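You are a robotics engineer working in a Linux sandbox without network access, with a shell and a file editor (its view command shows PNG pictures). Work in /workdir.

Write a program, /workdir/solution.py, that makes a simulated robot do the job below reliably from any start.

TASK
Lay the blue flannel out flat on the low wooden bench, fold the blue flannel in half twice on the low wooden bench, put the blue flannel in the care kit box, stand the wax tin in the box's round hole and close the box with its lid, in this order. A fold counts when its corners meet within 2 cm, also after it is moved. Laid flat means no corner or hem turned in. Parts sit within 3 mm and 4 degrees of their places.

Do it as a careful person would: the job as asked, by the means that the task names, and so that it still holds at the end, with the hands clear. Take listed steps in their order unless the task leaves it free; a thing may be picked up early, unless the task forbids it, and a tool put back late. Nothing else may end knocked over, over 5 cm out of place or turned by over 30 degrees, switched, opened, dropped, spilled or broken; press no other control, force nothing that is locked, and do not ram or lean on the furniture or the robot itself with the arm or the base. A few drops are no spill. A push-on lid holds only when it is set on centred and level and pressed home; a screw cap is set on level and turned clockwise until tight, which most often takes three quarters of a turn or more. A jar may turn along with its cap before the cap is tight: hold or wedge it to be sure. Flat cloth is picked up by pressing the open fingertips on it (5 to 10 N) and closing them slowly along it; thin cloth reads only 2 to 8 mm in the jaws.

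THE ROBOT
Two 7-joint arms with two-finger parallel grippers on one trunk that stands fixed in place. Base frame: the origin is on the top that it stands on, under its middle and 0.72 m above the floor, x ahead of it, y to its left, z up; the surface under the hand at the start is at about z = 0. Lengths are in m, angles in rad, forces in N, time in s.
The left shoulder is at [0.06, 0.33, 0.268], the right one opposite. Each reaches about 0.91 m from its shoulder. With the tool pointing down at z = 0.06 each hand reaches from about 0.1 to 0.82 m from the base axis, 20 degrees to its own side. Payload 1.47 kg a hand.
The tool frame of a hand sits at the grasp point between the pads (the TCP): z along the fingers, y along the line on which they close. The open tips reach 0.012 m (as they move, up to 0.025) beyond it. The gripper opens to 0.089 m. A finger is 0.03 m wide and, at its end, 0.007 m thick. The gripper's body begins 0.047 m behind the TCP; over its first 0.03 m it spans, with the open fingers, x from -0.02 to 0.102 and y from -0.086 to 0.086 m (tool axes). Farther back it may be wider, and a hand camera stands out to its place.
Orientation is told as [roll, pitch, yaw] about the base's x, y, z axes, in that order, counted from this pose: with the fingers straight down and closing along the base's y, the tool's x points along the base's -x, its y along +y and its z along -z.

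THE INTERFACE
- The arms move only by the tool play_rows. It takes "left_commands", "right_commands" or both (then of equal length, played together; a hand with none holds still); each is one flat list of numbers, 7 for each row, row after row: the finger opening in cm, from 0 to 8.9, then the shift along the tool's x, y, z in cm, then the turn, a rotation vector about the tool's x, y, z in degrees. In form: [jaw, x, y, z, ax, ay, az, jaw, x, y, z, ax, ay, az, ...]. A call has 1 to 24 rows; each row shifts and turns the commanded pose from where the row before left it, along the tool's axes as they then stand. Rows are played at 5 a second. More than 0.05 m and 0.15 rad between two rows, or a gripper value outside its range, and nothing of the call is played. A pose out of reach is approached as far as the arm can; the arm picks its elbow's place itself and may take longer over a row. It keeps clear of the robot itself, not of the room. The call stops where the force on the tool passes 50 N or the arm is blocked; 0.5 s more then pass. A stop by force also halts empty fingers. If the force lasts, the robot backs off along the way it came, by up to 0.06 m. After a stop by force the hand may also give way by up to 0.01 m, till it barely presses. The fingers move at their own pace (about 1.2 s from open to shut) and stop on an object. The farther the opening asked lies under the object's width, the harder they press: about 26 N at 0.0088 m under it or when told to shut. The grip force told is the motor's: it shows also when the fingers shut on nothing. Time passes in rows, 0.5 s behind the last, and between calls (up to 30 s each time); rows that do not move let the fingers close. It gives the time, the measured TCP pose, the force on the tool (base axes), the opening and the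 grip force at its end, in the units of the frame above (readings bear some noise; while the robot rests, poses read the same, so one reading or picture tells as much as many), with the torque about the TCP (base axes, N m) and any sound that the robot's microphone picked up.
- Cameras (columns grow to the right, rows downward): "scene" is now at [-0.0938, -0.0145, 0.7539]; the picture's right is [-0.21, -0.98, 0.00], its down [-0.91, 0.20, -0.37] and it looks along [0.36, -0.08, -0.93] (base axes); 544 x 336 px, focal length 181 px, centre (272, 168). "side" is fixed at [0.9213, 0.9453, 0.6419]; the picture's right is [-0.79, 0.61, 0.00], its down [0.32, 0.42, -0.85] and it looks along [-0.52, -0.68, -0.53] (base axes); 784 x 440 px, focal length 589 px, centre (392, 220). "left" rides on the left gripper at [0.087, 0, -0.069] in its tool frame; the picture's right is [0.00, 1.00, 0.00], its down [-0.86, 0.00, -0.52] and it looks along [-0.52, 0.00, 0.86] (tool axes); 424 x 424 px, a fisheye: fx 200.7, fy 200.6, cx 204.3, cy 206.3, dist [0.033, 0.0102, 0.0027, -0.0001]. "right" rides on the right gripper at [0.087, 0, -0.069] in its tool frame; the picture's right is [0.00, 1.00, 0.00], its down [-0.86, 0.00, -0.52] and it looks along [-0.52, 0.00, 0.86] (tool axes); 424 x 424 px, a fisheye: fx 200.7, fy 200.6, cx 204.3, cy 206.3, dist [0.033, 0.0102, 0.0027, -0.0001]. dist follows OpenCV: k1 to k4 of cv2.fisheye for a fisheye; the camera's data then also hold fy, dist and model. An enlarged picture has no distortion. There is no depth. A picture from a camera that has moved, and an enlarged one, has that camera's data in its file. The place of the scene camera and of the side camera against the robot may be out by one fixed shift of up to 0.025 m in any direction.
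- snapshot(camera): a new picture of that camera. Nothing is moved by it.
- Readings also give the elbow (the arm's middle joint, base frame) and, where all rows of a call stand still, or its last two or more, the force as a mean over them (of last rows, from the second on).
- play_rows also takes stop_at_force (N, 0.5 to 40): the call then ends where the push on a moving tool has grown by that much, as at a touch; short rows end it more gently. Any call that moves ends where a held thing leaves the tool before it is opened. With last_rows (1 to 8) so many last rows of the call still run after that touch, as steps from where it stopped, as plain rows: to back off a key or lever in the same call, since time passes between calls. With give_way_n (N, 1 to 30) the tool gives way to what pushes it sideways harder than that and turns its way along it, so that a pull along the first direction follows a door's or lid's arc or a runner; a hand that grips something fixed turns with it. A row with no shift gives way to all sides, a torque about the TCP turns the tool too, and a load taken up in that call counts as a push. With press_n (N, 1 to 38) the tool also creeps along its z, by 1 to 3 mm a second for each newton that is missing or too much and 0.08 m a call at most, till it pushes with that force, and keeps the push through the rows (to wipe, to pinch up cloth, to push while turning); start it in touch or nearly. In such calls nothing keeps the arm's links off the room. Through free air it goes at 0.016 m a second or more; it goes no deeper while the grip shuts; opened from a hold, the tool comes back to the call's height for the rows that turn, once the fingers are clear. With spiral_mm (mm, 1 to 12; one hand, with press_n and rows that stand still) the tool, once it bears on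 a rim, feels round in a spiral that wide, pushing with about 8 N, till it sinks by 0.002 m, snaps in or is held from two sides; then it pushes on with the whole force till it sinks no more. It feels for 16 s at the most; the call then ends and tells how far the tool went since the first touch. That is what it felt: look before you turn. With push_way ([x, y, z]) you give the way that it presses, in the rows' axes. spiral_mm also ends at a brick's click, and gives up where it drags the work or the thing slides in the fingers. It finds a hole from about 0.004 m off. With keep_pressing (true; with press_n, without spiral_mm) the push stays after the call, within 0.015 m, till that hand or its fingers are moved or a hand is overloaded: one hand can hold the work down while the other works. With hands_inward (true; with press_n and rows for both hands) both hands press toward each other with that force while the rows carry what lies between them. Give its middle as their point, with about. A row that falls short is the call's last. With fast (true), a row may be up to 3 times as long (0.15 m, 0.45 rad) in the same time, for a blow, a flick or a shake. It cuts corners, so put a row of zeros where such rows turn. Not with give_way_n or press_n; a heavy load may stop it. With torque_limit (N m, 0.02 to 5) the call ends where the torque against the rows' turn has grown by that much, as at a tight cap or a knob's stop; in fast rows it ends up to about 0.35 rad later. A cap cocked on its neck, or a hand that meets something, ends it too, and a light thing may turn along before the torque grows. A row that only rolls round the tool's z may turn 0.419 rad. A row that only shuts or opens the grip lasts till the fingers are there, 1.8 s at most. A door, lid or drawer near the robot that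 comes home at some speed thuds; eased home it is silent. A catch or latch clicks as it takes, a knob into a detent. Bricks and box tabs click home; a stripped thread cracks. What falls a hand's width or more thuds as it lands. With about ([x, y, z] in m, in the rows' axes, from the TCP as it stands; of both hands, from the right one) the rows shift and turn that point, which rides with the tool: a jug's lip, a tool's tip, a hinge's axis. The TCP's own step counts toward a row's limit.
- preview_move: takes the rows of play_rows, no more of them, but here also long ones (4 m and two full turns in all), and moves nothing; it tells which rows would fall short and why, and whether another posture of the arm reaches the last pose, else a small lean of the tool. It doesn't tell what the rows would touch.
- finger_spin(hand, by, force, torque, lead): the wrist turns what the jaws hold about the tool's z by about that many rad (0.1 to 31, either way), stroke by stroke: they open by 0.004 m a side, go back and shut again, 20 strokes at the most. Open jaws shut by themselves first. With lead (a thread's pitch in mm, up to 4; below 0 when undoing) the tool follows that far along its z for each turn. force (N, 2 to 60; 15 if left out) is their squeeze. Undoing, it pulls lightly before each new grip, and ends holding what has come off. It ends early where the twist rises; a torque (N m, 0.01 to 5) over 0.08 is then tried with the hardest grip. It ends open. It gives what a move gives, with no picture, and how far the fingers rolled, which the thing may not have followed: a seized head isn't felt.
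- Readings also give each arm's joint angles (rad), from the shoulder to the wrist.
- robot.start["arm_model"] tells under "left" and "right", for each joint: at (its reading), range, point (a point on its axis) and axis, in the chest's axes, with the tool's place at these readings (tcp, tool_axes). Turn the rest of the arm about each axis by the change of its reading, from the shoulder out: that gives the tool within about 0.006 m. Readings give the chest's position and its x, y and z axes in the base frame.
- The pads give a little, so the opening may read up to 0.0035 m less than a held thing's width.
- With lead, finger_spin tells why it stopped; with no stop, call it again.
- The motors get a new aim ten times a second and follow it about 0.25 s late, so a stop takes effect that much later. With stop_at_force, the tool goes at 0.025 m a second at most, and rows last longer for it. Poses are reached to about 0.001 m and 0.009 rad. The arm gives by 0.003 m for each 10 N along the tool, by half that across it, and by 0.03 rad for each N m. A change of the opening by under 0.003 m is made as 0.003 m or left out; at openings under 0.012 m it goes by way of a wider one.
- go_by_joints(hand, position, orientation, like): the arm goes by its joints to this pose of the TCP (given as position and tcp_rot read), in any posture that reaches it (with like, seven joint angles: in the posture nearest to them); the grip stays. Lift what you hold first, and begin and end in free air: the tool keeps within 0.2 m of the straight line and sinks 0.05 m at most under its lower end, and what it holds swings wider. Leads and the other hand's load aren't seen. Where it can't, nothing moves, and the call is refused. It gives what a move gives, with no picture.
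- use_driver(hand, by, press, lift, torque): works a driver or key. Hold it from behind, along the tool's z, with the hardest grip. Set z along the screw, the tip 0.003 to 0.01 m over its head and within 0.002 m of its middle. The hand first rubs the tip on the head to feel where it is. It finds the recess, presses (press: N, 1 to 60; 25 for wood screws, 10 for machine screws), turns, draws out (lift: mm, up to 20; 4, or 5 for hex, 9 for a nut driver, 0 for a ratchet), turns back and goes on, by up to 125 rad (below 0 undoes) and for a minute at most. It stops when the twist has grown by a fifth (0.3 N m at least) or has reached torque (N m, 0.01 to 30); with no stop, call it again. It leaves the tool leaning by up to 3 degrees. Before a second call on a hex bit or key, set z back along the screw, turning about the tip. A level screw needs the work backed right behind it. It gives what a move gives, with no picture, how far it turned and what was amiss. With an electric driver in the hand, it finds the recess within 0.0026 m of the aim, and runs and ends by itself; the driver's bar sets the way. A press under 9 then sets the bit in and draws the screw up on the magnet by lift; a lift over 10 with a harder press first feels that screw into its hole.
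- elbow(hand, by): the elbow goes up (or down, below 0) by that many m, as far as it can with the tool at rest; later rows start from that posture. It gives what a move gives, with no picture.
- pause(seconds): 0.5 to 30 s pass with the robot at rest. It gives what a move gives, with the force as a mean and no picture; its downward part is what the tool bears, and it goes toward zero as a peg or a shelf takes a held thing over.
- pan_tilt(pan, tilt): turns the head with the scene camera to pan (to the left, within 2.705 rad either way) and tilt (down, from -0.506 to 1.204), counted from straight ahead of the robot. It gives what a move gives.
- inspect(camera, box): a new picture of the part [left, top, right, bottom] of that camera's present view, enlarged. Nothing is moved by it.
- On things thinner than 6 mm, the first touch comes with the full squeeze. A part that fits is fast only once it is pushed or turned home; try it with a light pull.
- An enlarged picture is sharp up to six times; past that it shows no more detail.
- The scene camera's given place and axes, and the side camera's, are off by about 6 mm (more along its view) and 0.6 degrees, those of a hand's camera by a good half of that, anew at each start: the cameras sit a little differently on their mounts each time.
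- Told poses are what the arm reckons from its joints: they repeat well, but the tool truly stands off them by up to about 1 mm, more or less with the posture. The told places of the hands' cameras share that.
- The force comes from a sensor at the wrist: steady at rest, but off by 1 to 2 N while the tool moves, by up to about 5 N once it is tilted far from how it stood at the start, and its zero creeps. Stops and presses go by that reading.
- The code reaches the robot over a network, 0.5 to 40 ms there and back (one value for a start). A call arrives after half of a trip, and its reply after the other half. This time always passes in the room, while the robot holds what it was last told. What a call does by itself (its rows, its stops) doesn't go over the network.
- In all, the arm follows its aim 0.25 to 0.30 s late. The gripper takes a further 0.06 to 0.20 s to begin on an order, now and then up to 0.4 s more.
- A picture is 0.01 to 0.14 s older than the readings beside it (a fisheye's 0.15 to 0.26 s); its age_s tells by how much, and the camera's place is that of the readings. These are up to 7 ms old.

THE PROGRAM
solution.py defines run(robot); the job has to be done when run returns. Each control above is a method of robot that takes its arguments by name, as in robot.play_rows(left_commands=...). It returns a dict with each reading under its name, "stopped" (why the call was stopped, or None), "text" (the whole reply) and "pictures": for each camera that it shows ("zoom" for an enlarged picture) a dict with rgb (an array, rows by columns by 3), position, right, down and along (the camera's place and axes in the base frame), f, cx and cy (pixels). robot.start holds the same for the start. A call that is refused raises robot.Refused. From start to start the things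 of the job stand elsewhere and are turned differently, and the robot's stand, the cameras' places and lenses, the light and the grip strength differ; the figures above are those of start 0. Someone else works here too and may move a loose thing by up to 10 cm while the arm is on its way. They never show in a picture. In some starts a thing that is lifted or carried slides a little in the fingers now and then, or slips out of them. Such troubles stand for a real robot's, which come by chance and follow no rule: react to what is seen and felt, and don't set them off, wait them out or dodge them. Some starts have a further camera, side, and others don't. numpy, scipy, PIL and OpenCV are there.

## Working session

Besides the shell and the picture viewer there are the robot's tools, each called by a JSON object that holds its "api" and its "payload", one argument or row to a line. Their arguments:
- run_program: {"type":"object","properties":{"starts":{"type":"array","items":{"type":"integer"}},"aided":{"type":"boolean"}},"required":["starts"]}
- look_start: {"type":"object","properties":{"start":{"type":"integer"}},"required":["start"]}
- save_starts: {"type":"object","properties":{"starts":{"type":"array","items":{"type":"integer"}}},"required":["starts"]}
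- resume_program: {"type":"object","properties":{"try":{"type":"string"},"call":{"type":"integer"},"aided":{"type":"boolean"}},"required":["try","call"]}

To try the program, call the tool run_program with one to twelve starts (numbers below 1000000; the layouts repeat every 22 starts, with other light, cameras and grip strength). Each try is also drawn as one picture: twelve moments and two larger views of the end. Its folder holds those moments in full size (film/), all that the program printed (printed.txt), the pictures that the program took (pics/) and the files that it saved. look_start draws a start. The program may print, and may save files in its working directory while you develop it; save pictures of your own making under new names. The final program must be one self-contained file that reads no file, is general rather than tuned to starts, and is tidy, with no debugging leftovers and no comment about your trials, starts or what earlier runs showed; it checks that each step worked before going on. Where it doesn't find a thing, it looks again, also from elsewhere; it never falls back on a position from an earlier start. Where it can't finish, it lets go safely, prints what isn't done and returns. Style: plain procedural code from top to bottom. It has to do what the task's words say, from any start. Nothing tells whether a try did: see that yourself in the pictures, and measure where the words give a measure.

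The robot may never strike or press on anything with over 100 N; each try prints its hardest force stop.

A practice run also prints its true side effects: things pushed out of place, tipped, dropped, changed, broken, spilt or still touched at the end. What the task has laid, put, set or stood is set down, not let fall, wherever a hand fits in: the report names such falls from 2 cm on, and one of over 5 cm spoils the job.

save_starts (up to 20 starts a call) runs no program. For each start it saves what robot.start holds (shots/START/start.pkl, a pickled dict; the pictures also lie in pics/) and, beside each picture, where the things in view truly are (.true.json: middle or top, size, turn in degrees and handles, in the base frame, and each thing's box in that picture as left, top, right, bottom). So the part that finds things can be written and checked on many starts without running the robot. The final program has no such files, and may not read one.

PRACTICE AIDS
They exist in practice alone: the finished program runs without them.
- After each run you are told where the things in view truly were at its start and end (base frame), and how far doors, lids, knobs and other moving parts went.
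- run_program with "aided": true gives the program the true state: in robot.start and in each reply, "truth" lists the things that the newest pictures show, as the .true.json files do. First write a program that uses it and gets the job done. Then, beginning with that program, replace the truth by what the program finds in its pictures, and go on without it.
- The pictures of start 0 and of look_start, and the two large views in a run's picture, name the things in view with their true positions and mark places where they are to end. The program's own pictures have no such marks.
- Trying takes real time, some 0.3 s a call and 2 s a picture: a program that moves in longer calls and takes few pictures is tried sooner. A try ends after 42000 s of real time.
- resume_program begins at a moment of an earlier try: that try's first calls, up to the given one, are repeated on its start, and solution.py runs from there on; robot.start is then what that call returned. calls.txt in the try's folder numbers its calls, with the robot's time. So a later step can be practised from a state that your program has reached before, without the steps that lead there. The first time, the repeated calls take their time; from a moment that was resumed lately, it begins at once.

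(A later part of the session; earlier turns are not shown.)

```bash
cd /workdir && sed -n 360,706p src/clothact.py
```

```text
            return True
    return False


def drag_out(view):
    """Lifts the flannel with the left hand, wherever there is room to take it, and lays it down in a line."""
    depth = cv2.distanceTransform(view["mask"], cv2.DIST_L2, 3)
    spots = view["points"][depth > min(28, 0.7 * depth.max())][::7, :2]
    gaps = np.array([point_gaps(spots, thing) for thing in things()])
    gaps[0] = np.abs(gaps[0] + WALL / 2)
    room = np.minimum(gaps.min(0) - 0.035, 0.75 - np.linalg.norm(spots - SHOULDER["left"], axis=1))
    free_corner, AT["creases"] = view["centre"] - 0.04 * sum(AT["creases"]), []
    spot = spots[(np.linalg.norm(spots - view["centre"], axis=1) + 5 * (spots - view["centre"]) @ (free_corner - view["centre"]) + 10 * np.minimum(room, 0)).argmax()]
    grip = best_turn("left", leaned("left", pose(spot, 0.01, angle_of(np.subtract(*frame_of(view)[:2])), 0.035)))
    travel({"left": changed(grip, z=0.1)})
    skim({"left": grip}, 0.0033)
    must(move({"left": leaned("left", changed(grip, z=0.2, jaw=0))}, step=0.03))
    anchor = hanging_anchor("left")
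    end = drag_end("left", anchor, anchor)
    yaw = within_turn("left", end, grip[3])
    must(move({"left": leaned("left", pose((anchor + end) / 2, 0.41, yaw, 0))}, rest=4))
    trail("left", pose(end, 0.008, yaw, 0))
    let_go(["left"])


def stroke(paths, press):
    """Glides shut fingertips over the flannel, which lays over what stands up, then presses and draws them on. Tells
    whether they had room to."""
    paths = all(paths.values()) and (best_turns(paths) if len(paths) > 1 else {hand: best_turn(hand, path) for hand, path in paths.items()})
    if not paths:
        return False
    travel({hand: leaned(hand, changed(path[0], z=0.08)) for hand, path in paths.items()})
    come_down({hand: path[0] for hand, path in paths.items()})
    must(move({hand: path[1] for hand, path in paths.items()}, step=0.008))
    rows = max(7, int(np.linalg.norm([path[2] - path[1] for path in paths.values()], axis=1).max() / 0.007))
    play({hand: [path[1]] * 3 + list(np.linspace(path[1], path[2], rows)) for hand, path in paths.items()}, press_n=press)
    must(move({hand: [changed(measured(hand), z=0.04), leaned(hand, changed(measured(hand), z=0.1, jaw=0.04))] for hand in paths}))
    return True


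def free_stretch(hand, start, way, length, lead=0, height=0.007):
    """Where a stroke comes down to a height, lead millimetres along its way, and the ends of as much of it as there is
    room for; or None."""
    stops = [leaned(hand, pose(start + 0.001 * k * way, 0.005, angle_of(way) + np.pi / 2, 0)) for k in range(min(lead, 0), round(1000 * length) + 1)]
    stops = stops[:np.cumprod([finger_room(p) > 0.002 and reach_room(hand, p[:2], 0.06) > 0 for p in stops]).sum()]
    return stops and [changed(stops[:max(lead, 0) + 1][-1], z=height), stops[:max(-lead, 0) + 1][-1], stops[-1]]


def smooth(view, done):
    """Strokes the two corners of a hem outward; done holds the ways that the stroked hems faced. First comes the hem that
    the hands held, which stands up in a ridge and is pushed over inward before it is drawn out, then the shortest hem,
    then the opposite one."""
    corners, kind = corners_of(view), (0, 1, 2, 1)[len(done)]
    lengths, outward = side_lengths(corners), np.array([-left_of(unit(side)) for side in np.roll(corners, -1, 0) - corners])
    for k in np.argsort(lengths if kind == 1 else outward @ (done[-1] if kind else -AT["hem"])):
        ends, paths = max(corners[[[k, (k + 1) % 4], [(k + 1) % 4, k]]], key=lambda ends: pair_room(*ends)), {}
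        for hand, (end, far) in zip(HANDS, (ends, ends[::-1])):
            diagonal, apart = unit(end - corners.mean(0)), unit(end - far)
            if kind:
                paths[hand] = free_stretch(hand, end - 0.012 * diagonal, unit(diagonal + 0.75 * apart), 0.028 + 0.6 * (SIDE - lengths[k]), -30)
            else:
                paths[hand] = free_stretch(hand, end - 0.016 * apart - 0.015 * outward[k], unit(outward[k] + 0.2 * apart),
                                           0.024 + SIDE - min(lengths[k - 1], lengths[k - 3]), 12, 0.017)
        if stroke(paths, 4):
            STAT.append("hem%d %.0f " % (kind, 1000 * lengths[k]) + "/".join("%s%s:%.0f" % (h[0], corner_name(e), 1000 * np.linalg.norm(paths[h][2][:2] - paths[h][1][:2])) for h, e in zip(HANDS, ends)))
            return done.append(outward[k])
    raise Trouble("no hem can be stroked")


def skew(view):
    """By how much the diagonal from the first corner is longer than the other."""
    corners = corners_of(view)
    return np.linalg.norm(corners[0] - corners[2]) - np.linalg.norm(corners[1] - corners[3])


def diagonal_turn(view):
    """The direction of the diagonal from the first corner as a doubled angle, so that the other diagonal has the opposite one."""
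    corners = corners_of(view)
    return heading(2 * angle_of(corners[0] - corners[2]))


def square_up(view, excess):
    """Stretches the diagonal that is too short: cloth gives on the bias, and the corners of a skewed square don't meet in a fold."""
    corners, k, pull = corners_of(view), int(excess > 0), abs(excess) / 3.1 + 0.0035
    for inset in (0.045, 0.065, 0.085):
        for ends in sorted(corners[[[k, k + 2], [k + 2, k]]], key=lambda ends: -pair_room(*ends)):
            ways = [unit(end - corners.mean(0)) for end in ends]
            if stroke({hand: free_stretch(hand, end - inset * way, way, pull) for hand, end, way in zip(HANDS, ends, ways)}, 5):
                STAT.append("diag %s%s in%.0f pull%.1f" % (corner_name(ends[0]), corner_name(ends[1]), 1000 * inset, 1000 * pull))
                return
    raise Trouble("the flannel can't be pulled square")


# ---------------------------------------------------------------- folding the flannel

def tipped(p, way, angle):
    """The pose with the wrist tipped along way about the fingertips."""
    return pose_of(p[:3], Rot.from_rotvec(np.r_[left_of(way) * angle, 0]).as_matrix() @ tool_axes(p), p[3], p[6])


def leave_crease(hands, way, ahead, rise, opening):
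    """Opens the fingers backward and draws the hands away forward, so that the crease lies down."""
    paths = {}
    for hand in hands:
        p = changed(measured(hand), jaw=0.016)
        closing = tool_axes(p)[:, 1]
        p[:3] -= 0.004 * closing * np.sign(closing[:2] @ way)
        away = changed(p, xy=p[:2] + ahead * way, z=p[2] + rise, jaw=opening)
        paths[hand] = [p, away, leaned(hand, changed(away, z=0.1, toward=(0, 0)))]
    must(move({hand: path[0] for hand, path in paths.items()}, rest=2))
    must(move({hand: path[1:] for hand, path in paths.items()}, step=[0.008, 0.03]))


def fold_plan(grips, low, tip, outlook):
    """The hands' paths for a fold: they take the flannel on the line of the fold, lift it till both halves hang, and lay
    them down together, tipped forward. The half that faces along the way comes to lie underneath."""
    hang = (SIDE - grips["left"][6]) / 2
    landing = ((hang + 0.08, hang + 0.029, 0), (hang - 0.01, hang - 0.015, 0.3 * tip), (0.02 + 0.5 * low, low + 0.011, tip), (0.5 * low - 0.005, low, tip))
    middle, way, turn = landing_place(grips, landing, outlook)
    pivot, crease, paths = (grips["left"][:2] + grips["right"][:2]) / 2, middle + crease_ahead(grips) * way, {}
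    share = next((share for share in (1, 0.8, 0.6, 0.4, 0.2) if all(
        within_reach(hand, tipped(carried(grip, pivot, crease + 0.035 * way, turn), way, share * tip)) for hand, grip in grips.items())), 0)
    STAT.append("way%.0f turn%.0f tip%.2f" % (np.degrees(angle_of(way)), np.degrees(turn), share * tip))
    for hand, grip in grips.items():
        down = [tipped(changed(carried(grip, pivot, crease - behind * way, turn), z=z, jaw=0), way, share * angle) for behind, z, angle in landing]
        top = changed(grip, z=down[0][2], jaw=0)
        paths[hand] = np.array([grip, top, carried(top, pivot, (pivot + crease - landing[0][0] * way) / 2, turn / 2)] + down)
    paths = best_turns(paths)
    if paths is None:
        raise Trouble("the hands have no room to fold")
    log("fold paths", paths, way_gap(paths["left"], paths["right"]))
    return {"paths": paths, "pivot": pivot, "middle": middle, "way": way, "turn": turn}


def fold(plan, take, creases):
    """creases: the ways that the creases face which the flannel has already."""
    paths = plan["paths"]
    travel({hand: changed(path[0], z=0.1) for hand, path in paths.items()})
    take({hand: path[0] for hand, path in paths.items()})
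    for hand, path in paths.items():
        inward = unit(plan["pivot"] - path[0, :2])
        path[:, :2] += spun(inward * ((measured(hand) - path[0])[:2] @ inward - 0.0005), path[:, 3] - path[0, 3])
    AT["flannel"], AT["creases"] = plan["middle"], [spun(known, plan["turn"]) for known in creases] + [plan["way"]]
    must(move({hand: path[1:4] for hand, path in paths.items()}, step=0.025, rest=2))
    note_bite(paths)
    must(move({hand: path[4:] for hand, path in paths.items()}, step=0.02))
    low = paths["left"][-1, 2]
    leave_crease(HANDS, plan["way"], 0.031 + 0.5 * low, 0.017 - low, 0.036)


def take_single(grips):
    gather(grips)
    note_gather(grips)
    if not all(0.0015 < width(hand) < 0.006 and measured(hand)[2] < 0.0032 for hand in HANDS):
        let_go(HANDS, grips["left"][6], 7)
        raise Trouble("the fingers got a poor bite")


def take_double(grips, hem_hand):
    """Gathers both layers. At the hems the lower one would stay behind, so the hand there draws the upper one in a little
    and is rolled outward, till the edges of its fingertips bear on both."""
    crease_hand, inward = other(hem_hand), heading(grips[hem_hand][3])
    for least in (0.0033, 0.0033, 0.0026):
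        level = levelled({**grips, hem_hand: changed(grips[hem_hand], xy=grips[hem_hand][:2] - 0.01 * inward, z=0.008, toward=(0, 0))})
        start, holding = (changed(level[hand], z=measured(hand)[2]) for hand in (hem_hand, crease_hand))
        slid = changed(start, xy=grips[hem_hand][:2])
        play({hem_hand: [start] * 2 + list(np.linspace(start, slid, 6)), crease_hand: [holding] * 8}, press_n=3)
        rolled = changed(tipped(slid, -inward, 0.15), z=slid[2] + 0.00125)
        play({hem_hand: list(np.linspace(slid, rolled, 4)), crease_hand: [holding] * 4}, press_n=3)
        rolled, holding = changed(rolled, z=measured(hem_hand)[2] + 0.001), changed(holding, z=measured(crease_hand)[2] + 0.001)
        squeeze({hem_hand: shutting(rolled), crease_hand: shutting(holding)}, 8)
        note_gather(grips, hem_hand)
        if least < width(hem_hand) < 0.009 and 0.0018 < width(crease_hand) < 0.009:
            return
        let_go(HANDS, 0.045, 7)
    raise Trouble("the fingers got a poor bite")


def fold_first(view):
    """What a side lacks in length is curled up at the hem that the hands held, if they held only one, so its true middle lies
    toward that hem. The upper half is made a little narrow at the far end, where the second fold splays it."""
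    corners, held = corners_of(view), AT["hem"]
    sides = (np.roll(corners, -1, 0) - corners) / side_lengths(corners)[:, None]
    curled = np.clip(SIDE + 0.0015 - side_lengths(corners), 0, 0.008) * (sides @ held) * (AT["times laid"] == 1)
    mids = (corners + np.roll(corners, -1, 0) + curled[:, None] * sides) / 2 - 0.001 * held
    k = max(range(4), key=lambda k: pair_room(mids[k], mids[k - 2]))
    along, grips = unit(mids[k] - mids[k - 2]), {}
    for hand, mid, sign in zip(HANDS, (mids[k], mids[k - 2]), (1, -1)):
        choices = [pose(mid - sign * inset * along, 0.007, angle_of(along), 0.045) for inset in (0.012, 0.02, 0.028, 0.036)]
        grips[hand] = max(choices, key=lambda grip: min(finger_room(grip), 0.006))
    plan = fold_plan(grips, 0.0095, 0.35, lambda middle, way, turn: before_second(middle, way) - 0.015 * (spun(way, -turn) @ held > 0.5))
    if spun(plan["way"], -plan["turn"]) @ held > 0.5: STAT.append("UNDER")
    plan["paths"]["left"][0, :2] -= 0.003 * spun(plan["way"], -plan["turn"])
    fold(plan, take_single, [])


def edge_toward(view, out):
    """The middle of the side of the flannel that faces about this way, on its very edge, and the side's normal."""
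    corners = corners_of(view)
    sides = np.roll(corners, -1, 0) - corners
    k = cross(out, sides / side_lengths(corners)[:, None]).argmax()
    mid, out = corners[k] + sides[k] / 2, -left_of(unit(sides[k]))
    d = view["outline"] - mid
    near = (np.abs(cross(out, d)) < 0.02) & (np.abs(d @ out) < 0.04)
    return mid + out * np.median(d[near] @ out), out


def fold_second(view):
    crease, hem = (edge_toward(view, sign * AT["creases"][0])[0] for sign in (1, -1))
    middle, across = (crease + hem) / 2, unit(hem - crease)
    hem_hand = "left" if second_room(middle, across) > second_room(middle, -across) else "right"
    STAT.append("hem %s" % hem_hand[0])
    grips = {hem_hand: pose(hem - 0.02 * across, 0.012, angle_of(-across), 0.045, 0.15 * across),
             other(hem_hand): pose(crease + 0.017 * across, 0.012, angle_of(across), 0.045, -0.25 * across)}
    plan = fold_plan(grips, 0.0125, 0.55, lambda middle, way, turn: before_box(middle, way))
    fold(plan, lambda grips: take_double(grips, hem_hand), AT["creases"][:1])


def crease_point(view, aside):
    """A place on the last crease, so far beside its middle toward the hems; the way that the crease faces; and how far to the
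    left of its middle that place is."""
    crease, out = edge_toward(view, AT["creases"][1])
    left = -np.sign(left_of(out) @ AT["creases"][0]) * aside
    return crease + left * left_of(out), out, left


def draw_stack(point, out, stops, way):
    """Takes the folded flannel by its last crease and draws it through stops (place and height) till the crease faces this way."""
    grip, turn = pose(point - 0.011 * out, 0.01, angle_of(out) + np.pi / 2, 0.042, 0.07 * out), wrap(angle_of(way) - angle_of(out))
    held = changed(grip, xy=point - 0.027 * out, z=0.04, jaw=0, toward=(0, 0))
    path = best_turn("left", [grip, held] + [leaned("left", pose(xy, z, grip[3] + turn, 0)) for xy, z in stops])
    travel({"left": changed(path[0], z=0.1)})
    scoop("left", path[0], -out)
    note_side("scooped")
    must(move({"left": path[1]}, step=0.015, rest=2))
    note_side("lifted")
    if not holds("left"):
        raise Trouble("the fingers caught nothing")
    if width("left") > V["jam"]:
        raise Undone("the layers have bunched between the fingers")
    AT["flannel"], AT["creases"] = stops[-1][0] - 0.055 * way, [spun(known, turn) for known in AT["creases"]]
    must(move({"left": path[2:]}, step=0.02))
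    leave_crease(["left"], way, 0.02, 0.025, 0.026)


def even_out(view):
    """Lifts the folded flannel by its last crease and draws it along the bench, so that the lowest layer trails out to its length."""
    point, out, _ = crease_point(view, V["even"])
    far = next((far for far in (0.12, 0.1, 0.085) if clearance(rectangle(point + far * out, angle_of(out), (0.04, 0.17))) > 0), 0.07)
    STAT.append("even%.0f far%.0f" % (1000 * V["even"], 1000 * far))
    draw_stack(point, out, [(point + ahead * out, z) for ahead, z in ((-0.027, 0.08), (0, 0.075), (0.03, 0.04), (far - 0.02, 0.011))], out)


def into_box(view):
    """Draws the folded flannel low over the box's near wall onto the felt."""
    locate("box")
    (point, out, left), (felt, forward) = crease_point(view, V["box"]), way_into_box()
    stops = ((-0.17, 0.035), (-0.135, 0.07), (-0.07, 0.07), (0.01, 0.05), (0.055, 0.016))
    draw_stack(point, out, [(felt + left * left_of(forward) + ahead * forward, z) for ahead, z in stops], forward)


def felt_outline():
    return rectangle(way_into_box()[0], AT["box"][2], (0.2, 0.2))


def lies_in_box(view):
    return inside(felt_outline(), view["outline"]) > -0.003


def recover():
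    """After a mishap: frees the hands and looks where the things now are."""
    free_hands()
    find_things(sweep(0))


def lay_flat():
    """Looks at the flannel and does the next thing that it needs, till it lies flat and square. Returns that view of it."""
    spreads = teased = misses = failures = pulls = 0
    stroked, grain, AT["hem"] = [], np.zeros(2), None
    while ROBOT["clock"] < PATIENCE:
        try:
            view = see_flannel(0.39)
            cloth_stat(folds_shown(view), view)
            if view["area"] > 0.7 * SIDE**2:
                AT["creases"] = []
            grain = grain * bool(stroked) + skew(view) * diagonal_turn(view) * (pulls == 0)
            if stroked and folds_shown(view, 0.001 * len(stroked)) == 0:
                excess = skew(view) + 0.003 * np.sign(grain @ diagonal_turn(view))
                if abs(excess) < 0.003 + 0.001 * pulls or pulls == 3:
                    return view
                pulls += 1
                square_up(view, excess)
            elif AT["hem"] is not None and view["area"] > (0.8, 0.95, 0.968, 0.968, np.inf)[len(stroked)] * SIDE**2 and squarely(view) and failures < 2:
                smooth(view, stroked)
            elif AT["creases"] or failures > 1 or misses + teased > 4 or spreads > 3 or point_gaps(view["outline"], footprint("box")).min() < -0.02:
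                spreads = teased = misses = failures = pulls = 0
                stroked = []
                if not peel(view):
                    STAT.append("drag out")
                    drag_out(view)
            else:
                stroked, pulls = [], 0
                outcome, failures = spread(view, misses, teased), 0
                spreads, misses, teased = (spreads + 1, 0, 0) if outcome == "spread" else (spreads, misses + (outcome == "missed"), teased + 1)
        except MISHAPS as trouble:
            note_trouble(trouble)
            failures += 1
            recover()
    raise GivenUp("the flannel would not lie as it should")


def advance(step, view, before, after):
    """Does a step and returns the view of its result. It is repeated only while the flannel still lies as it did."""
    for _ in range(2):
        try:
            step(view)
        except MISHAPS as trouble:
            note_trouble(trouble)
            recover()
        view = see_flannel(0.33 if after == 1 else 0.26)
        stage = folds_shown(view)
        if stage == 2 and lies_in_box(view):
            stage = BOXED
        cloth_stat(stage, view)
        if after > 1 and len(AT["creases"]) == 2: stack_stat(view)
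        if stage == after:
            return view
        if stage != before:
            break
    raise Undone("the flannel doesn't lie neatly")


def pack_flannel():
    """Lays the flannel flat, folds it twice and puts it in the box. Where a step leaves it untidy, it starts again."""
    while True:
        try:
            view = lay_flat()
            view = advance(fold_first, view, 0, 1)
            view = advance(fold_second, view, 1, 2)
            view = advance(even_out, view, 2, 2)
            view = advance(into_box, view, 2, BOXED)
            locate("box")
            if lies_in_box(view):
                return
        except (Undone, *MISHAPS) as trouble:
            note_trouble(trouble)
            free_hands()
```

```bash
cd /workdir && cat src/head.py && for i in 0 3 7; do python3 mock.py $i 2>&1 | tail -8; done
```

```text
from itertools import combinations, permutations, product

import cv2
import numpy as np
from scipy.ndimage import gaussian_filter1d, map_coordinates, maximum_filter1d
from scipy.optimize import least_squares
from scipy.spatial.transform import Rotation as Rot

HALF_PX = 0.5
HANDS = ("left", "right")
SHOULDER = {"left": np.array([0.06, 0.33]), "right": np.array([0.06, -0.33])}
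FINGERS_DOWN = np.diag([-1.0, 1.0, -1.0])
TIP = 0.025                      # the shut fingertips lie this far beyond the TCP
OPEN = 0.089
SIDE = 0.295                     # of the square flannel
ABSENT = 9.0                     # the height, in a plan, of a hand that is not there yet
BOXED = 3                        # the flannel's stage after 0, 1 and 2 folds
PATIENCE = 1200                  # s; after this the flannel isn't laid out again

ROBOT = {}                       # the robot and its newest readings
JAW = {"left": OPEN, "right": OPEN}
AT = {"creases": [], "times laid": 0}       # where the things were last seen, and how the flannel lies


class Trouble(Exception):
    """A step that could not be finished."""


class Undone(Exception):
    """The flannel has to be laid out anew."""


class GivenUp(Exception):
    """A part of the job that can't be done."""


MISHAPS = (Trouble, ValueError, IndexError, cv2.error)       # the last three: a picture that makes no sense
 153s s1 a0.51 [0 0] o0.99 z10: hem l way9 turn-22 tip0.55 l4.0/r4.0 sym-148,148,148,-148 l4.0/r4.0 
 182s s2 a0.26 [148 148 150 150] o0.99 z10: L151 0(-74 75 z0) 1(74 75 z0) 2(74 -75 z0) 3(-74 -75 z0) even15 far100 l4.0 
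    scooped w4.0 top10 0(-74 75 z0) 1(74 75 z0) 2(74 -75 z0) 3(-74 -75 z0) 
    lifted w4.0 top10 0(-74 75 z0) 1(74 75 z0) 2(74 -75 z0) 3(-74 -75 z0) 
 198s s2 a0.26 [148 148 150 150] o0.99 z10: L151 0(-74 75 z0) 1(74 75 z0) 2(74 -75 z0) 3(-74 -75 z0) l4.0 
    scooped w4.0 top10 0(-74 75 z0) 1(74 75 z0) 2(74 -75 z0) 3(-74 -75 z0) 
    lifted w4.0 top10 0(-74 75 z0) 1(74 75 z0) 2(74 -75 z0) 3(-74 -75 z0) 
 219s s3 a0.24 [150 150 150 150] o0.99 z10: L145 0(-75 75 z0) 1(75 75 z0) 2(75 -75 z0) 3(-75 -75 z0)
 155s s1 a0.51 [0 0] o0.99 z10: hem l way-6 turn-45 tip0.55 l4.0/r4.0 sym-148,148,148,-148 l4.0/r4.0 
 183s s2 a0.26 [148 148 150 150] o0.99 z10: L151 0(-74 75 z0) 1(74 75 z0) 2(74 -75 z0) 3(-74 -75 z0) even-20 far85 l4.0 
    scooped w4.0 top10 0(-74 75 z0) 1(74 75 z0) 2(74 -75 z0) 3(-74 -75 z0) 
    lifted w4.0 top10 0(-74 75 z0) 1(74 75 z0) 2(74 -75 z0) 3(-74 -75 z0) 
 199s s2 a0.26 [148 148 150 150] o0.99 z10: L151 0(-74 75 z0) 1(74 75 z0) 2(74 -75 z0) 3(-74 -75 z0) l4.0 
    scooped w4.0 top10 0(-74 75 z0) 1(74 75 z0) 2(74 -75 z0) 3(-74 -75 z0) 
    lifted w4.0 top10 0(-74 75 z0) 1(74 75 z0) 2(74 -75 z0) 3(-74 -75 z0) 
 219s s3 a0.24 [150 150 150 150] o0.99 z10: L145 0(-75 75 z0) 1(75 75 z0) 2(75 -75 z0) 3(-75 -75 z0)
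 154s s1 a0.51 [0 0] o0.99 z10: hem r way1 turn-30 tip0.55 r4.0/l4.0 sym148,-148,-148,148 l4.0/r4.0 
 182s s2 a0.26 [148 148 150 150] o0.99 z10: L151 0(-74 -75 z0) 1(74 -75 z0) 2(74 75 z0) 3(-74 75 z0) even15 far70 l4.0 
    scooped w4.0 top10 0(-74 -75 z0) 1(74 -75 z0) 2(74 75 z0) 3(-74 75 z0) 
    lifted w4.0 top10 0(-74 -75 z0) 1(74 -75 z0) 2(74 75 z0) 3(-74 75 z0) 
 198s s2 a0.26 [148 148 150 150] o0.99 z10: L151 0(-74 -75 z0) 1(74 -75 z0) 2(74 75 z0) 3(-74 75 z0) l4.0 
    scooped w4.0 top10 0(-74 -75 z0) 1(74 -75 z0) 2(74 75 z0) 3(-74 75 z0) 
    lifted w4.0 top10 0(-74 -75 z0) 1(74 -75 z0) 2(74 75 z0) 3(-74 75 z0) 
 218s s3 a0.24 [150 150 150 150] o0.99 z10: L145 0(-75 -75 z0) 1(75 -75 z0) 2(75 75 z0) 3(-75 75 z0)
```

{"api": "run_program", "payload": {
  "starts": [88,89,90,91,92,93,94,95,96,97,98,99],
  "aided": true
}}

```text
start 88: the program ran to its end; ended at 306 s after 185 calls; force stops 0; side effects: none; picture: runs/064_start88/film.png
truly, at the start (base frame, m): blue flannel middle [0.418, 0.038, 0.019], its own corners [[0.378, -0.034, 0.003], [0.475, 0.015, 0.002], [0.465, 0.14, 0.003], [0.331, 0.003, 0.003]], 28% lying open; low wooden bench top [0.297, 0.099, 0.0], turned 45.0 degrees; care kit box inside top [0.711, 0.159, 0.005], turned 45.0 degrees; red wax tin middle [0.146, -0.088, 0.016], turned 47.0 degrees; maple box lid middle [0.263, -0.256, 0.018], turned 51.0 degrees; care kit box middle [0.686, 0.184, 0.022], turned 45.0 degrees
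truly, at the end (base frame, m): blue flannel middle [0.376, 0.003, 0.007], its own corners [[0.271, 0.03, 0.001], [0.276, 0.018, 0.001], [0.323, 0.083, 0.008], [0.299, 0.06, 0.001]], 29% lying open; low wooden bench top [0.297, 0.099, 0.0], turned 45.0 degrees; care kit box inside top [0.711, 0.159, 0.005], turned 45.0 degrees; red wax tin middle [0.146, -0.088, 0.016], turned 47.0 degrees; maple box lid middle [0.263, -0.256, 0.018], turned 51.0 degrees; care kit box middle [0.686, 0.184, 0.022], turned 45.0 degrees

start 89: the program ran to its end; ended at 225 s after 144 calls; force stops 0; side effects: none; picture: runs/064_start89/film.png
truly, at the start (base frame, m): blue flannel middle [0.445, 0.057, 0.017], its own corners [[0.433, -0.042, 0.017], [0.512, 0.041, 0.001], [0.443, 0.183, 0.001], [0.349, 0.013, 0.002]], 29% lying open; low wooden bench top [0.297, 0.17, 0.0], turned 45.0 degrees; care kit box inside top [0.711, 0.23, 0.005], turned 45.0 degrees; red wax tin middle [0.124, -0.018, 0.016], turned 48.0 degrees; maple box lid middle [0.24, -0.173, 0.018], turned -57.0 degrees; care kit box middle [0.686, 0.254, 0.022], turned 45.0 degrees
truly, at the end (base frame, m): blue flannel middle [0.412, 0.129, 0.002], its own corners [[0.253, 0.074, 0.001], [0.459, 0.283, 0.001], [0.49, 0.273, 0.001], [0.263, 0.085, 0.003]], 53% lying open; low wooden bench top [0.297, 0.17, 0.0], turned 45.0 degrees; care kit box inside top [0.711, 0.23, 0.005], turned 45.0 degrees; red wax tin middle [0.124, -0.018, 0.016], turned 48.0 degrees; maple box lid middle [0.24, -0.173, 0.018], turned -57.0 degrees; care kit box middle [0.686, 0.254, 0.022], turned 45.0 degrees

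start 90: the program ran to its end; ended at 349 s after 244 calls; force stops 0; side effects: none; picture: runs/064_start90/film.png
truly, at the start (base frame, m): blue flannel middle [0.432, 0.044, 0.019], its own corners [[0.438, -0.043, 0.002], [0.503, 0.033, 0.002], [0.438, 0.136, 0.011], [0.353, -0.022, 0.003]], 28% lying open; low wooden bench top [0.297, 0.17, 0.0], turned 45.0 degrees; care kit box inside top [0.711, 0.23, 0.005], turned 45.0 degrees; red wax tin middle [0.129, -0.004, 0.016], turned 31.0 degrees; maple box lid middle [0.242, -0.192, 0.018], turned -38.0 degrees; care kit box middle [0.686, 0.255, 0.022], turned 45.0 degrees
truly, at the end (base frame, m): blue flannel middle [0.489, 0.052, 0.001], its own corners [[0.482, -0.154, 0.006], [0.695, 0.046, 0.001], [0.493, 0.258, 0.001], [0.279, 0.054, 0.001]], 100% lying open; low wooden bench top [0.297, 0.17, 0.0], turned 45.0 degrees; care kit box inside top [0.711, 0.23, 0.005], turned 45.0 degrees; red wax tin middle [0.129, -0.004, 0.016], turned 31.0 degrees; maple box lid middle [0.242, -0.192, 0.018], turned -38.0 degrees; care kit box middle [0.686, 0.255, 0.022], turned 45.0 degrees; neck parts board middle [0.364, 0.187, -0.247], turned 45.0 degrees

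start 91: the program ran to its end; ended at 251 s after 168 calls; force stops 0; side effects: none; picture: runs/064_start91/film.png
truly, at the start (base frame, m): blue flannel middle [0.4, 0.069, 0.018], its own corners [[0.364, 0.0, 0.001], [0.463, 0.044, 0.002], [0.459, 0.157, 0.008], [0.289, 0.061, 0.003]], 29% lying open; low wooden bench top [0.297, 0.17, 0.0], turned 45.0 degrees; care kit box inside top [0.711, 0.23, 0.005], turned 45.0 degrees; red wax tin middle [0.145, -0.007, 0.016], turned 48.0 degrees; maple box lid middle [0.27, -0.169, 0.018], turned 124.0 degrees
truly, at the end (base frame, m): blue flannel middle [0.346, 0.204, 0.002], its own corners [[0.333, 0.0, 0.001], [0.548, 0.196, 0.002], [0.364, 0.405, 0.002], [0.143, 0.214, 0.001]], 97% lying open; low wooden bench top [0.297, 0.17, 0.0], turned 45.0 degrees; care kit box inside top [0.711, 0.23, 0.005], turned 45.0 degrees; red wax tin middle [0.145, -0.007, 0.016], turned 48.0 degrees; maple box lid middle [0.27, -0.169, 0.018], turned 124.0 degrees

start 92: the program ran to its end; ended at 328 s after 204 calls; force stops 0; side effects: none; picture: runs/064_start92/film.png
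truly, at the start (base frame, m): blue flannel middle [0.422, 0.048, 0.018], its own corners [[0.391, -0.03, 0.001], [0.489, 0.018, 0.002], [0.463, 0.152, 0.001], [0.304, 0.021, 0.003]], 30% lying open; low wooden bench top [0.297, 0.17, 0.0], turned 45.0 degrees; care kit box inside top [0.711, 0.23, 0.005], turned 45.0 degrees; red wax tin middle [0.112, -0.02, 0.016], turned 52.0 degrees; maple box lid middle [0.215, -0.185, 0.018], turned 138.0 degrees; care kit box middle [0.686, 0.254, 0.022], turned 45.0 degrees
truly, at the end (base frame, m): blue flannel middle [0.708, 0.24, 0.009], its own corners [[0.607, 0.252, 0.009], [0.611, 0.253, 0.008], [0.61, 0.253, 0.006], [0.615, 0.246, 0.012]], 26% lying open; low wooden bench top [0.297, 0.17, 0.0], turned 45.0 degrees; care kit box inside top [0.711, 0.23, 0.005], turned 45.0 degrees; red wax tin middle [0.112, -0.02, 0.016], turned 52.0 degrees; maple box lid middle [0.215, -0.185, 0.018], turned 138.0 degrees; care kit box middle [0.686, 0.254, 0.022], turned 45.0 degrees

start 93: the program ran to its end; ended at 218 s after 140 calls; force stops 0; side effects: none; picture: runs/064_start93/film.png
truly, at the start (base frame, m): blue flannel middle [0.444, -0.025, 0.018], its own corners [[0.41, -0.104, 0.007], [0.509, -0.055, 0.002], [0.454, 0.104, 0.001], [0.348, -0.061, 0.003]], 28% lying open; low wooden bench top [0.262, 0.134, 0.0], turned 45.0 degrees; care kit box inside top [0.675, 0.194, 0.005], turned 45.0 degrees; red wax tin middle [0.093, -0.043, 0.016], turned 56.0 degrees; maple box lid middle [0.226, -0.195, 0.018], turned -42.0 degrees; care kit box middle [0.651, 0.219, 0.022], turned 45.0 degrees
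truly, at the end (base frame, m): blue flannel middle [0.381, 0.098, 0.002], its own corners [[0.217, 0.057, 0.001], [0.443, 0.248, 0.001], [0.471, 0.235, 0.003], [0.228, 0.068, 0.003]], 54% lying open; low wooden bench top [0.262, 0.134, 0.0], turned 45.0 degrees; care kit box inside top [0.675, 0.194, 0.005], turned 45.0 degrees; red wax tin middle [0.093, -0.043, 0.016], turned 56.0 degrees; maple box lid middle [0.226, -0.195, 0.018], turned -42.0 degrees; care kit box middle [0.651, 0.219, 0.022], turned 45.0 degrees

start 94: the program ran to its end; ended at 422 s after 275 calls; force stops 0; side effects: none; picture: runs/064_start94/film.png
truly, at the start (base frame, m): blue flannel middle [0.403, 0.004, 0.016], its own corners [[0.372, -0.074, 0.001], [0.463, -0.011, 0.002], [0.434, 0.118, 0.001], [0.284, -0.06, 0.001]], 35% lying open; low wooden bench top [0.332, 0.134, 0.0], turned 45.0 degrees; care kit box inside top [0.746, 0.194, 0.005], turned 45.0 degrees; red wax tin middle [0.157, -0.056, 0.016], turned 46.0 degrees; maple box lid middle [0.31, -0.206, 0.019], turned 157.0 degrees; care kit box middle [0.721, 0.219, 0.022], turned 45.0 degrees; order board middle [0.361, 0.106, -0.14], turned 45.0 degrees
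truly, at the end (base frame, m): blue flannel middle [0.427, 0.103, 0.004], its own corners [[0.275, 0.05, 0.001], [0.499, 0.241, 0.007], [0.491, 0.244, 0.005], [0.281, 0.054, 0.003]], 48% lying open; low wooden bench top [0.332, 0.134, 0.0], turned 45.0 degrees; red wax tin middle [0.157, -0.056, 0.016], turned 46.0 degrees; maple box lid middle [0.31, -0.206, 0.018], turned 157.0 degrees; order board middle [0.361, 0.106, -0.14], turned 45.0 degrees; small brown carton right bottom flap middle [0.26, -0.111, -0.141], turned to -0.0 degrees (shut 90.0, open 0.0); care kit box middle [0.721, 0.219, 0.022], turned 45.0 degrees
truly, parts that move: small brown carton right bottom flap turns from 90 (shut) to 0 (open) degrees: -0 at the start, -0 to -0 on the way, -0 at the end; small brown carton front bottom flap turns from 90 (shut) to 0 (open) degrees: 0 at the start, 0 to 0 on the way, 0 at the end

start 95: the program ran to its end; ended at 324 s after 206 calls; force stops 0; side effects: none; picture: runs/064_start95/film.png
truly, at the start (base frame, m): blue flannel middle [0.428, 0.034, 0.019], its own corners [[0.406, -0.042, 0.001], [0.485, 0.033, 0.002], [0.453, 0.134, 0.003], [0.337, -0.018, 0.003]], 28% lying open; low wooden bench top [0.297, 0.17, 0.0], turned 45.0 degrees; care kit box inside top [0.711, 0.23, 0.005], turned 45.0 degrees; red wax tin middle [0.124, -0.022, 0.016], turned 55.0 degrees; maple box lid middle [0.24, -0.205, 0.018], turned 54.0 degrees; care kit box middle [0.686, 0.254, 0.022], turned 45.0 degrees
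truly, at the end (base frame, m): blue flannel middle [0.702, 0.23, 0.01], its own corners [[0.598, 0.226, 0.007], [0.602, 0.226, 0.006], [0.604, 0.245, 0.006], [0.623, 0.22, 0.013]], 27% lying open; low wooden bench top [0.297, 0.17, 0.0], turned 45.0 degrees; care kit box inside top [0.711, 0.23, 0.005], turned 45.0 degrees; red wax tin middle [0.124, -0.022, 0.016], turned 55.0 degrees; maple box lid middle [0.24, -0.205, 0.018], turned 54.0 degrees; care kit box middle [0.686, 0.254, 0.022], turned 45.0 degrees

start 96: the program ran to its end; ended at 264 s after 167 calls; force stops 0; side effects: none; picture: runs/064_start96/film.png
truly, at the start (base frame, m): blue flannel middle [0.428, 0.118, 0.017], its own corners [[0.395, 0.039, 0.005], [0.496, 0.082, 0.002], [0.485, 0.217, 0.001], [0.314, 0.088, 0.004]], 33% lying open; low wooden bench top [0.297, 0.17, 0.0], turned 45.0 degrees; care kit box inside top [0.711, 0.23, 0.005], turned 45.0 degrees; red wax tin middle [0.125, -0.038, 0.016], turned 53.0 degrees; maple box lid middle [0.244, -0.195, 0.018], turned -40.0 degrees
truly, at the end (base frame, m): blue flannel middle [0.412, 0.109, 0.002], its own corners [[0.249, 0.064, 0.001], [0.469, 0.261, 0.001], [0.497, 0.248, 0.001], [0.271, 0.074, 0.013]], 53% lying open; low wooden bench top [0.297, 0.17, 0.0], turned 45.0 degrees; care kit box inside top [0.711, 0.23, 0.005], turned 45.0 degrees; red wax tin middle [0.125, -0.038, 0.016], turned 53.0 degrees; maple box lid middle [0.244, -0.195, 0.018], turned -40.0 degrees; care kit box middle [0.686, 0.254, 0.022], turned 45.0 degrees

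start 97: the program ran to its end; ended at 273 s after 172 calls; force stops 0; side effects: none; picture: runs/064_start97/film.png
truly, at the start (base frame, m): blue flannel middle [0.452, 0.018, 0.017], its own corners [[0.446, -0.073, 0.01], [0.518, 0.008, 0.001], [0.46, 0.121, 0.001], [0.353, -0.056, 0.002]], 30% lying open; low wooden bench top [0.297, 0.17, 0.0], turned 45.0 degrees; care kit box inside top [0.711, 0.23, 0.005], turned 45.0 degrees; red wax tin middle [0.13, -0.007, 0.016], turned 59.0 degrees; maple box lid middle [0.264, -0.189, 0.018], turned -18.0 degrees; care kit box middle [0.686, 0.254, 0.022], turned 45.0 degrees
truly, at the end (base frame, m): blue flannel middle [0.418, 0.066, 0.005], its own corners [[0.332, 0.127, 0.002], [0.337, 0.125, 0.001], [0.37, 0.146, 0.002], [0.359, 0.139, 0.005]], 28% lying open; low wooden bench top [0.297, 0.17, 0.0], turned 45.0 degrees; care kit box inside top [0.711, 0.23, 0.005], turned 45.0 degrees; red wax tin middle [0.13, -0.007, 0.016], turned 59.0 degrees; maple box lid middle [0.264, -0.189, 0.018], turned -18.0 degrees; care kit box middle [0.686, 0.254, 0.022], turned 45.0 degrees

start 98: the program ran to its end; ended at 317 s after 202 calls; force stops 0; side effects: none; picture: runs/064_start98/film.png
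truly, at the start (base frame, m): blue flannel middle [0.425, 0.058, 0.017], its own corners [[0.41, -0.025, 0.001], [0.492, 0.045, 0.002], [0.458, 0.158, 0.017], [0.316, -0.005, 0.004]], 32% lying open; low wooden bench top [0.297, 0.099, 0.0], turned 45.0 degrees; care kit box inside top [0.711, 0.159, 0.005], turned 45.0 degrees; red wax tin middle [0.132, -0.084, 0.016], turned 35.0 degrees; maple box lid middle [0.3, -0.265, 0.018], turned 140.0 degrees; care kit box middle [0.686, 0.184, 0.022], turned 45.0 degrees
truly, at the end (base frame, m): blue flannel middle [0.702, 0.161, 0.009], its own corners [[0.599, 0.156, 0.008], [0.602, 0.154, 0.007], [0.603, 0.166, 0.007], [0.613, 0.169, 0.013]], 26% lying open; low wooden bench top [0.297, 0.099, 0.0], turned 45.0 degrees; care kit box inside top [0.711, 0.159, 0.005], turned 45.0 degrees; red wax tin middle [0.132, -0.084, 0.016], turned 35.0 degrees; maple box lid middle [0.3, -0.265, 0.018], turned 140.0 degrees; care kit box middle [0.686, 0.184, 0.022], turned 45.0 degrees; maple neck middle [0.516, 0.121, -0.222], turned 45.0 degrees

start 99: the program ran to its end; ended at 319 s after 204 calls; force stops 0; side effects: none; picture: runs/064_start99/film.png
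truly, at the start (base frame, m): blue flannel middle [0.455, 0.08, 0.018], its own corners [[0.439, -0.001, 0.006], [0.512, 0.077, 0.001], [0.465, 0.193, 0.001], [0.364, 0.019, 0.004]], 30% lying open; low wooden bench top [0.297, 0.17, 0.0], turned 45.0 degrees; care kit box inside top [0.711, 0.23, 0.005], turned 45.0 degrees; red wax tin middle [0.124, -0.026, 0.016], turned 47.0 degrees; maple box lid middle [0.26, -0.179, 0.018], turned 114.0 degrees; care kit box middle [0.686, 0.254, 0.022], turned 45.0 degrees
truly, at the end (base frame, m): blue flannel middle [0.71, 0.227, 0.009], its own corners [[0.609, 0.211, 0.009], [0.612, 0.213, 0.007], [0.611, 0.22, 0.007], [0.63, 0.201, 0.014]], 26% lying open; low wooden bench top [0.297, 0.17, 0.0], turned 45.0 degrees; care kit box inside top [0.711, 0.23, 0.005], turned 45.0 degrees; red wax tin middle [0.124, -0.026, 0.016], turned 47.0 degrees; maple box lid middle [0.26, -0.179, 0.018], turned 114.0 degrees; care kit box middle [0.686, 0.254, 0.022], turned 45.0 degrees
```

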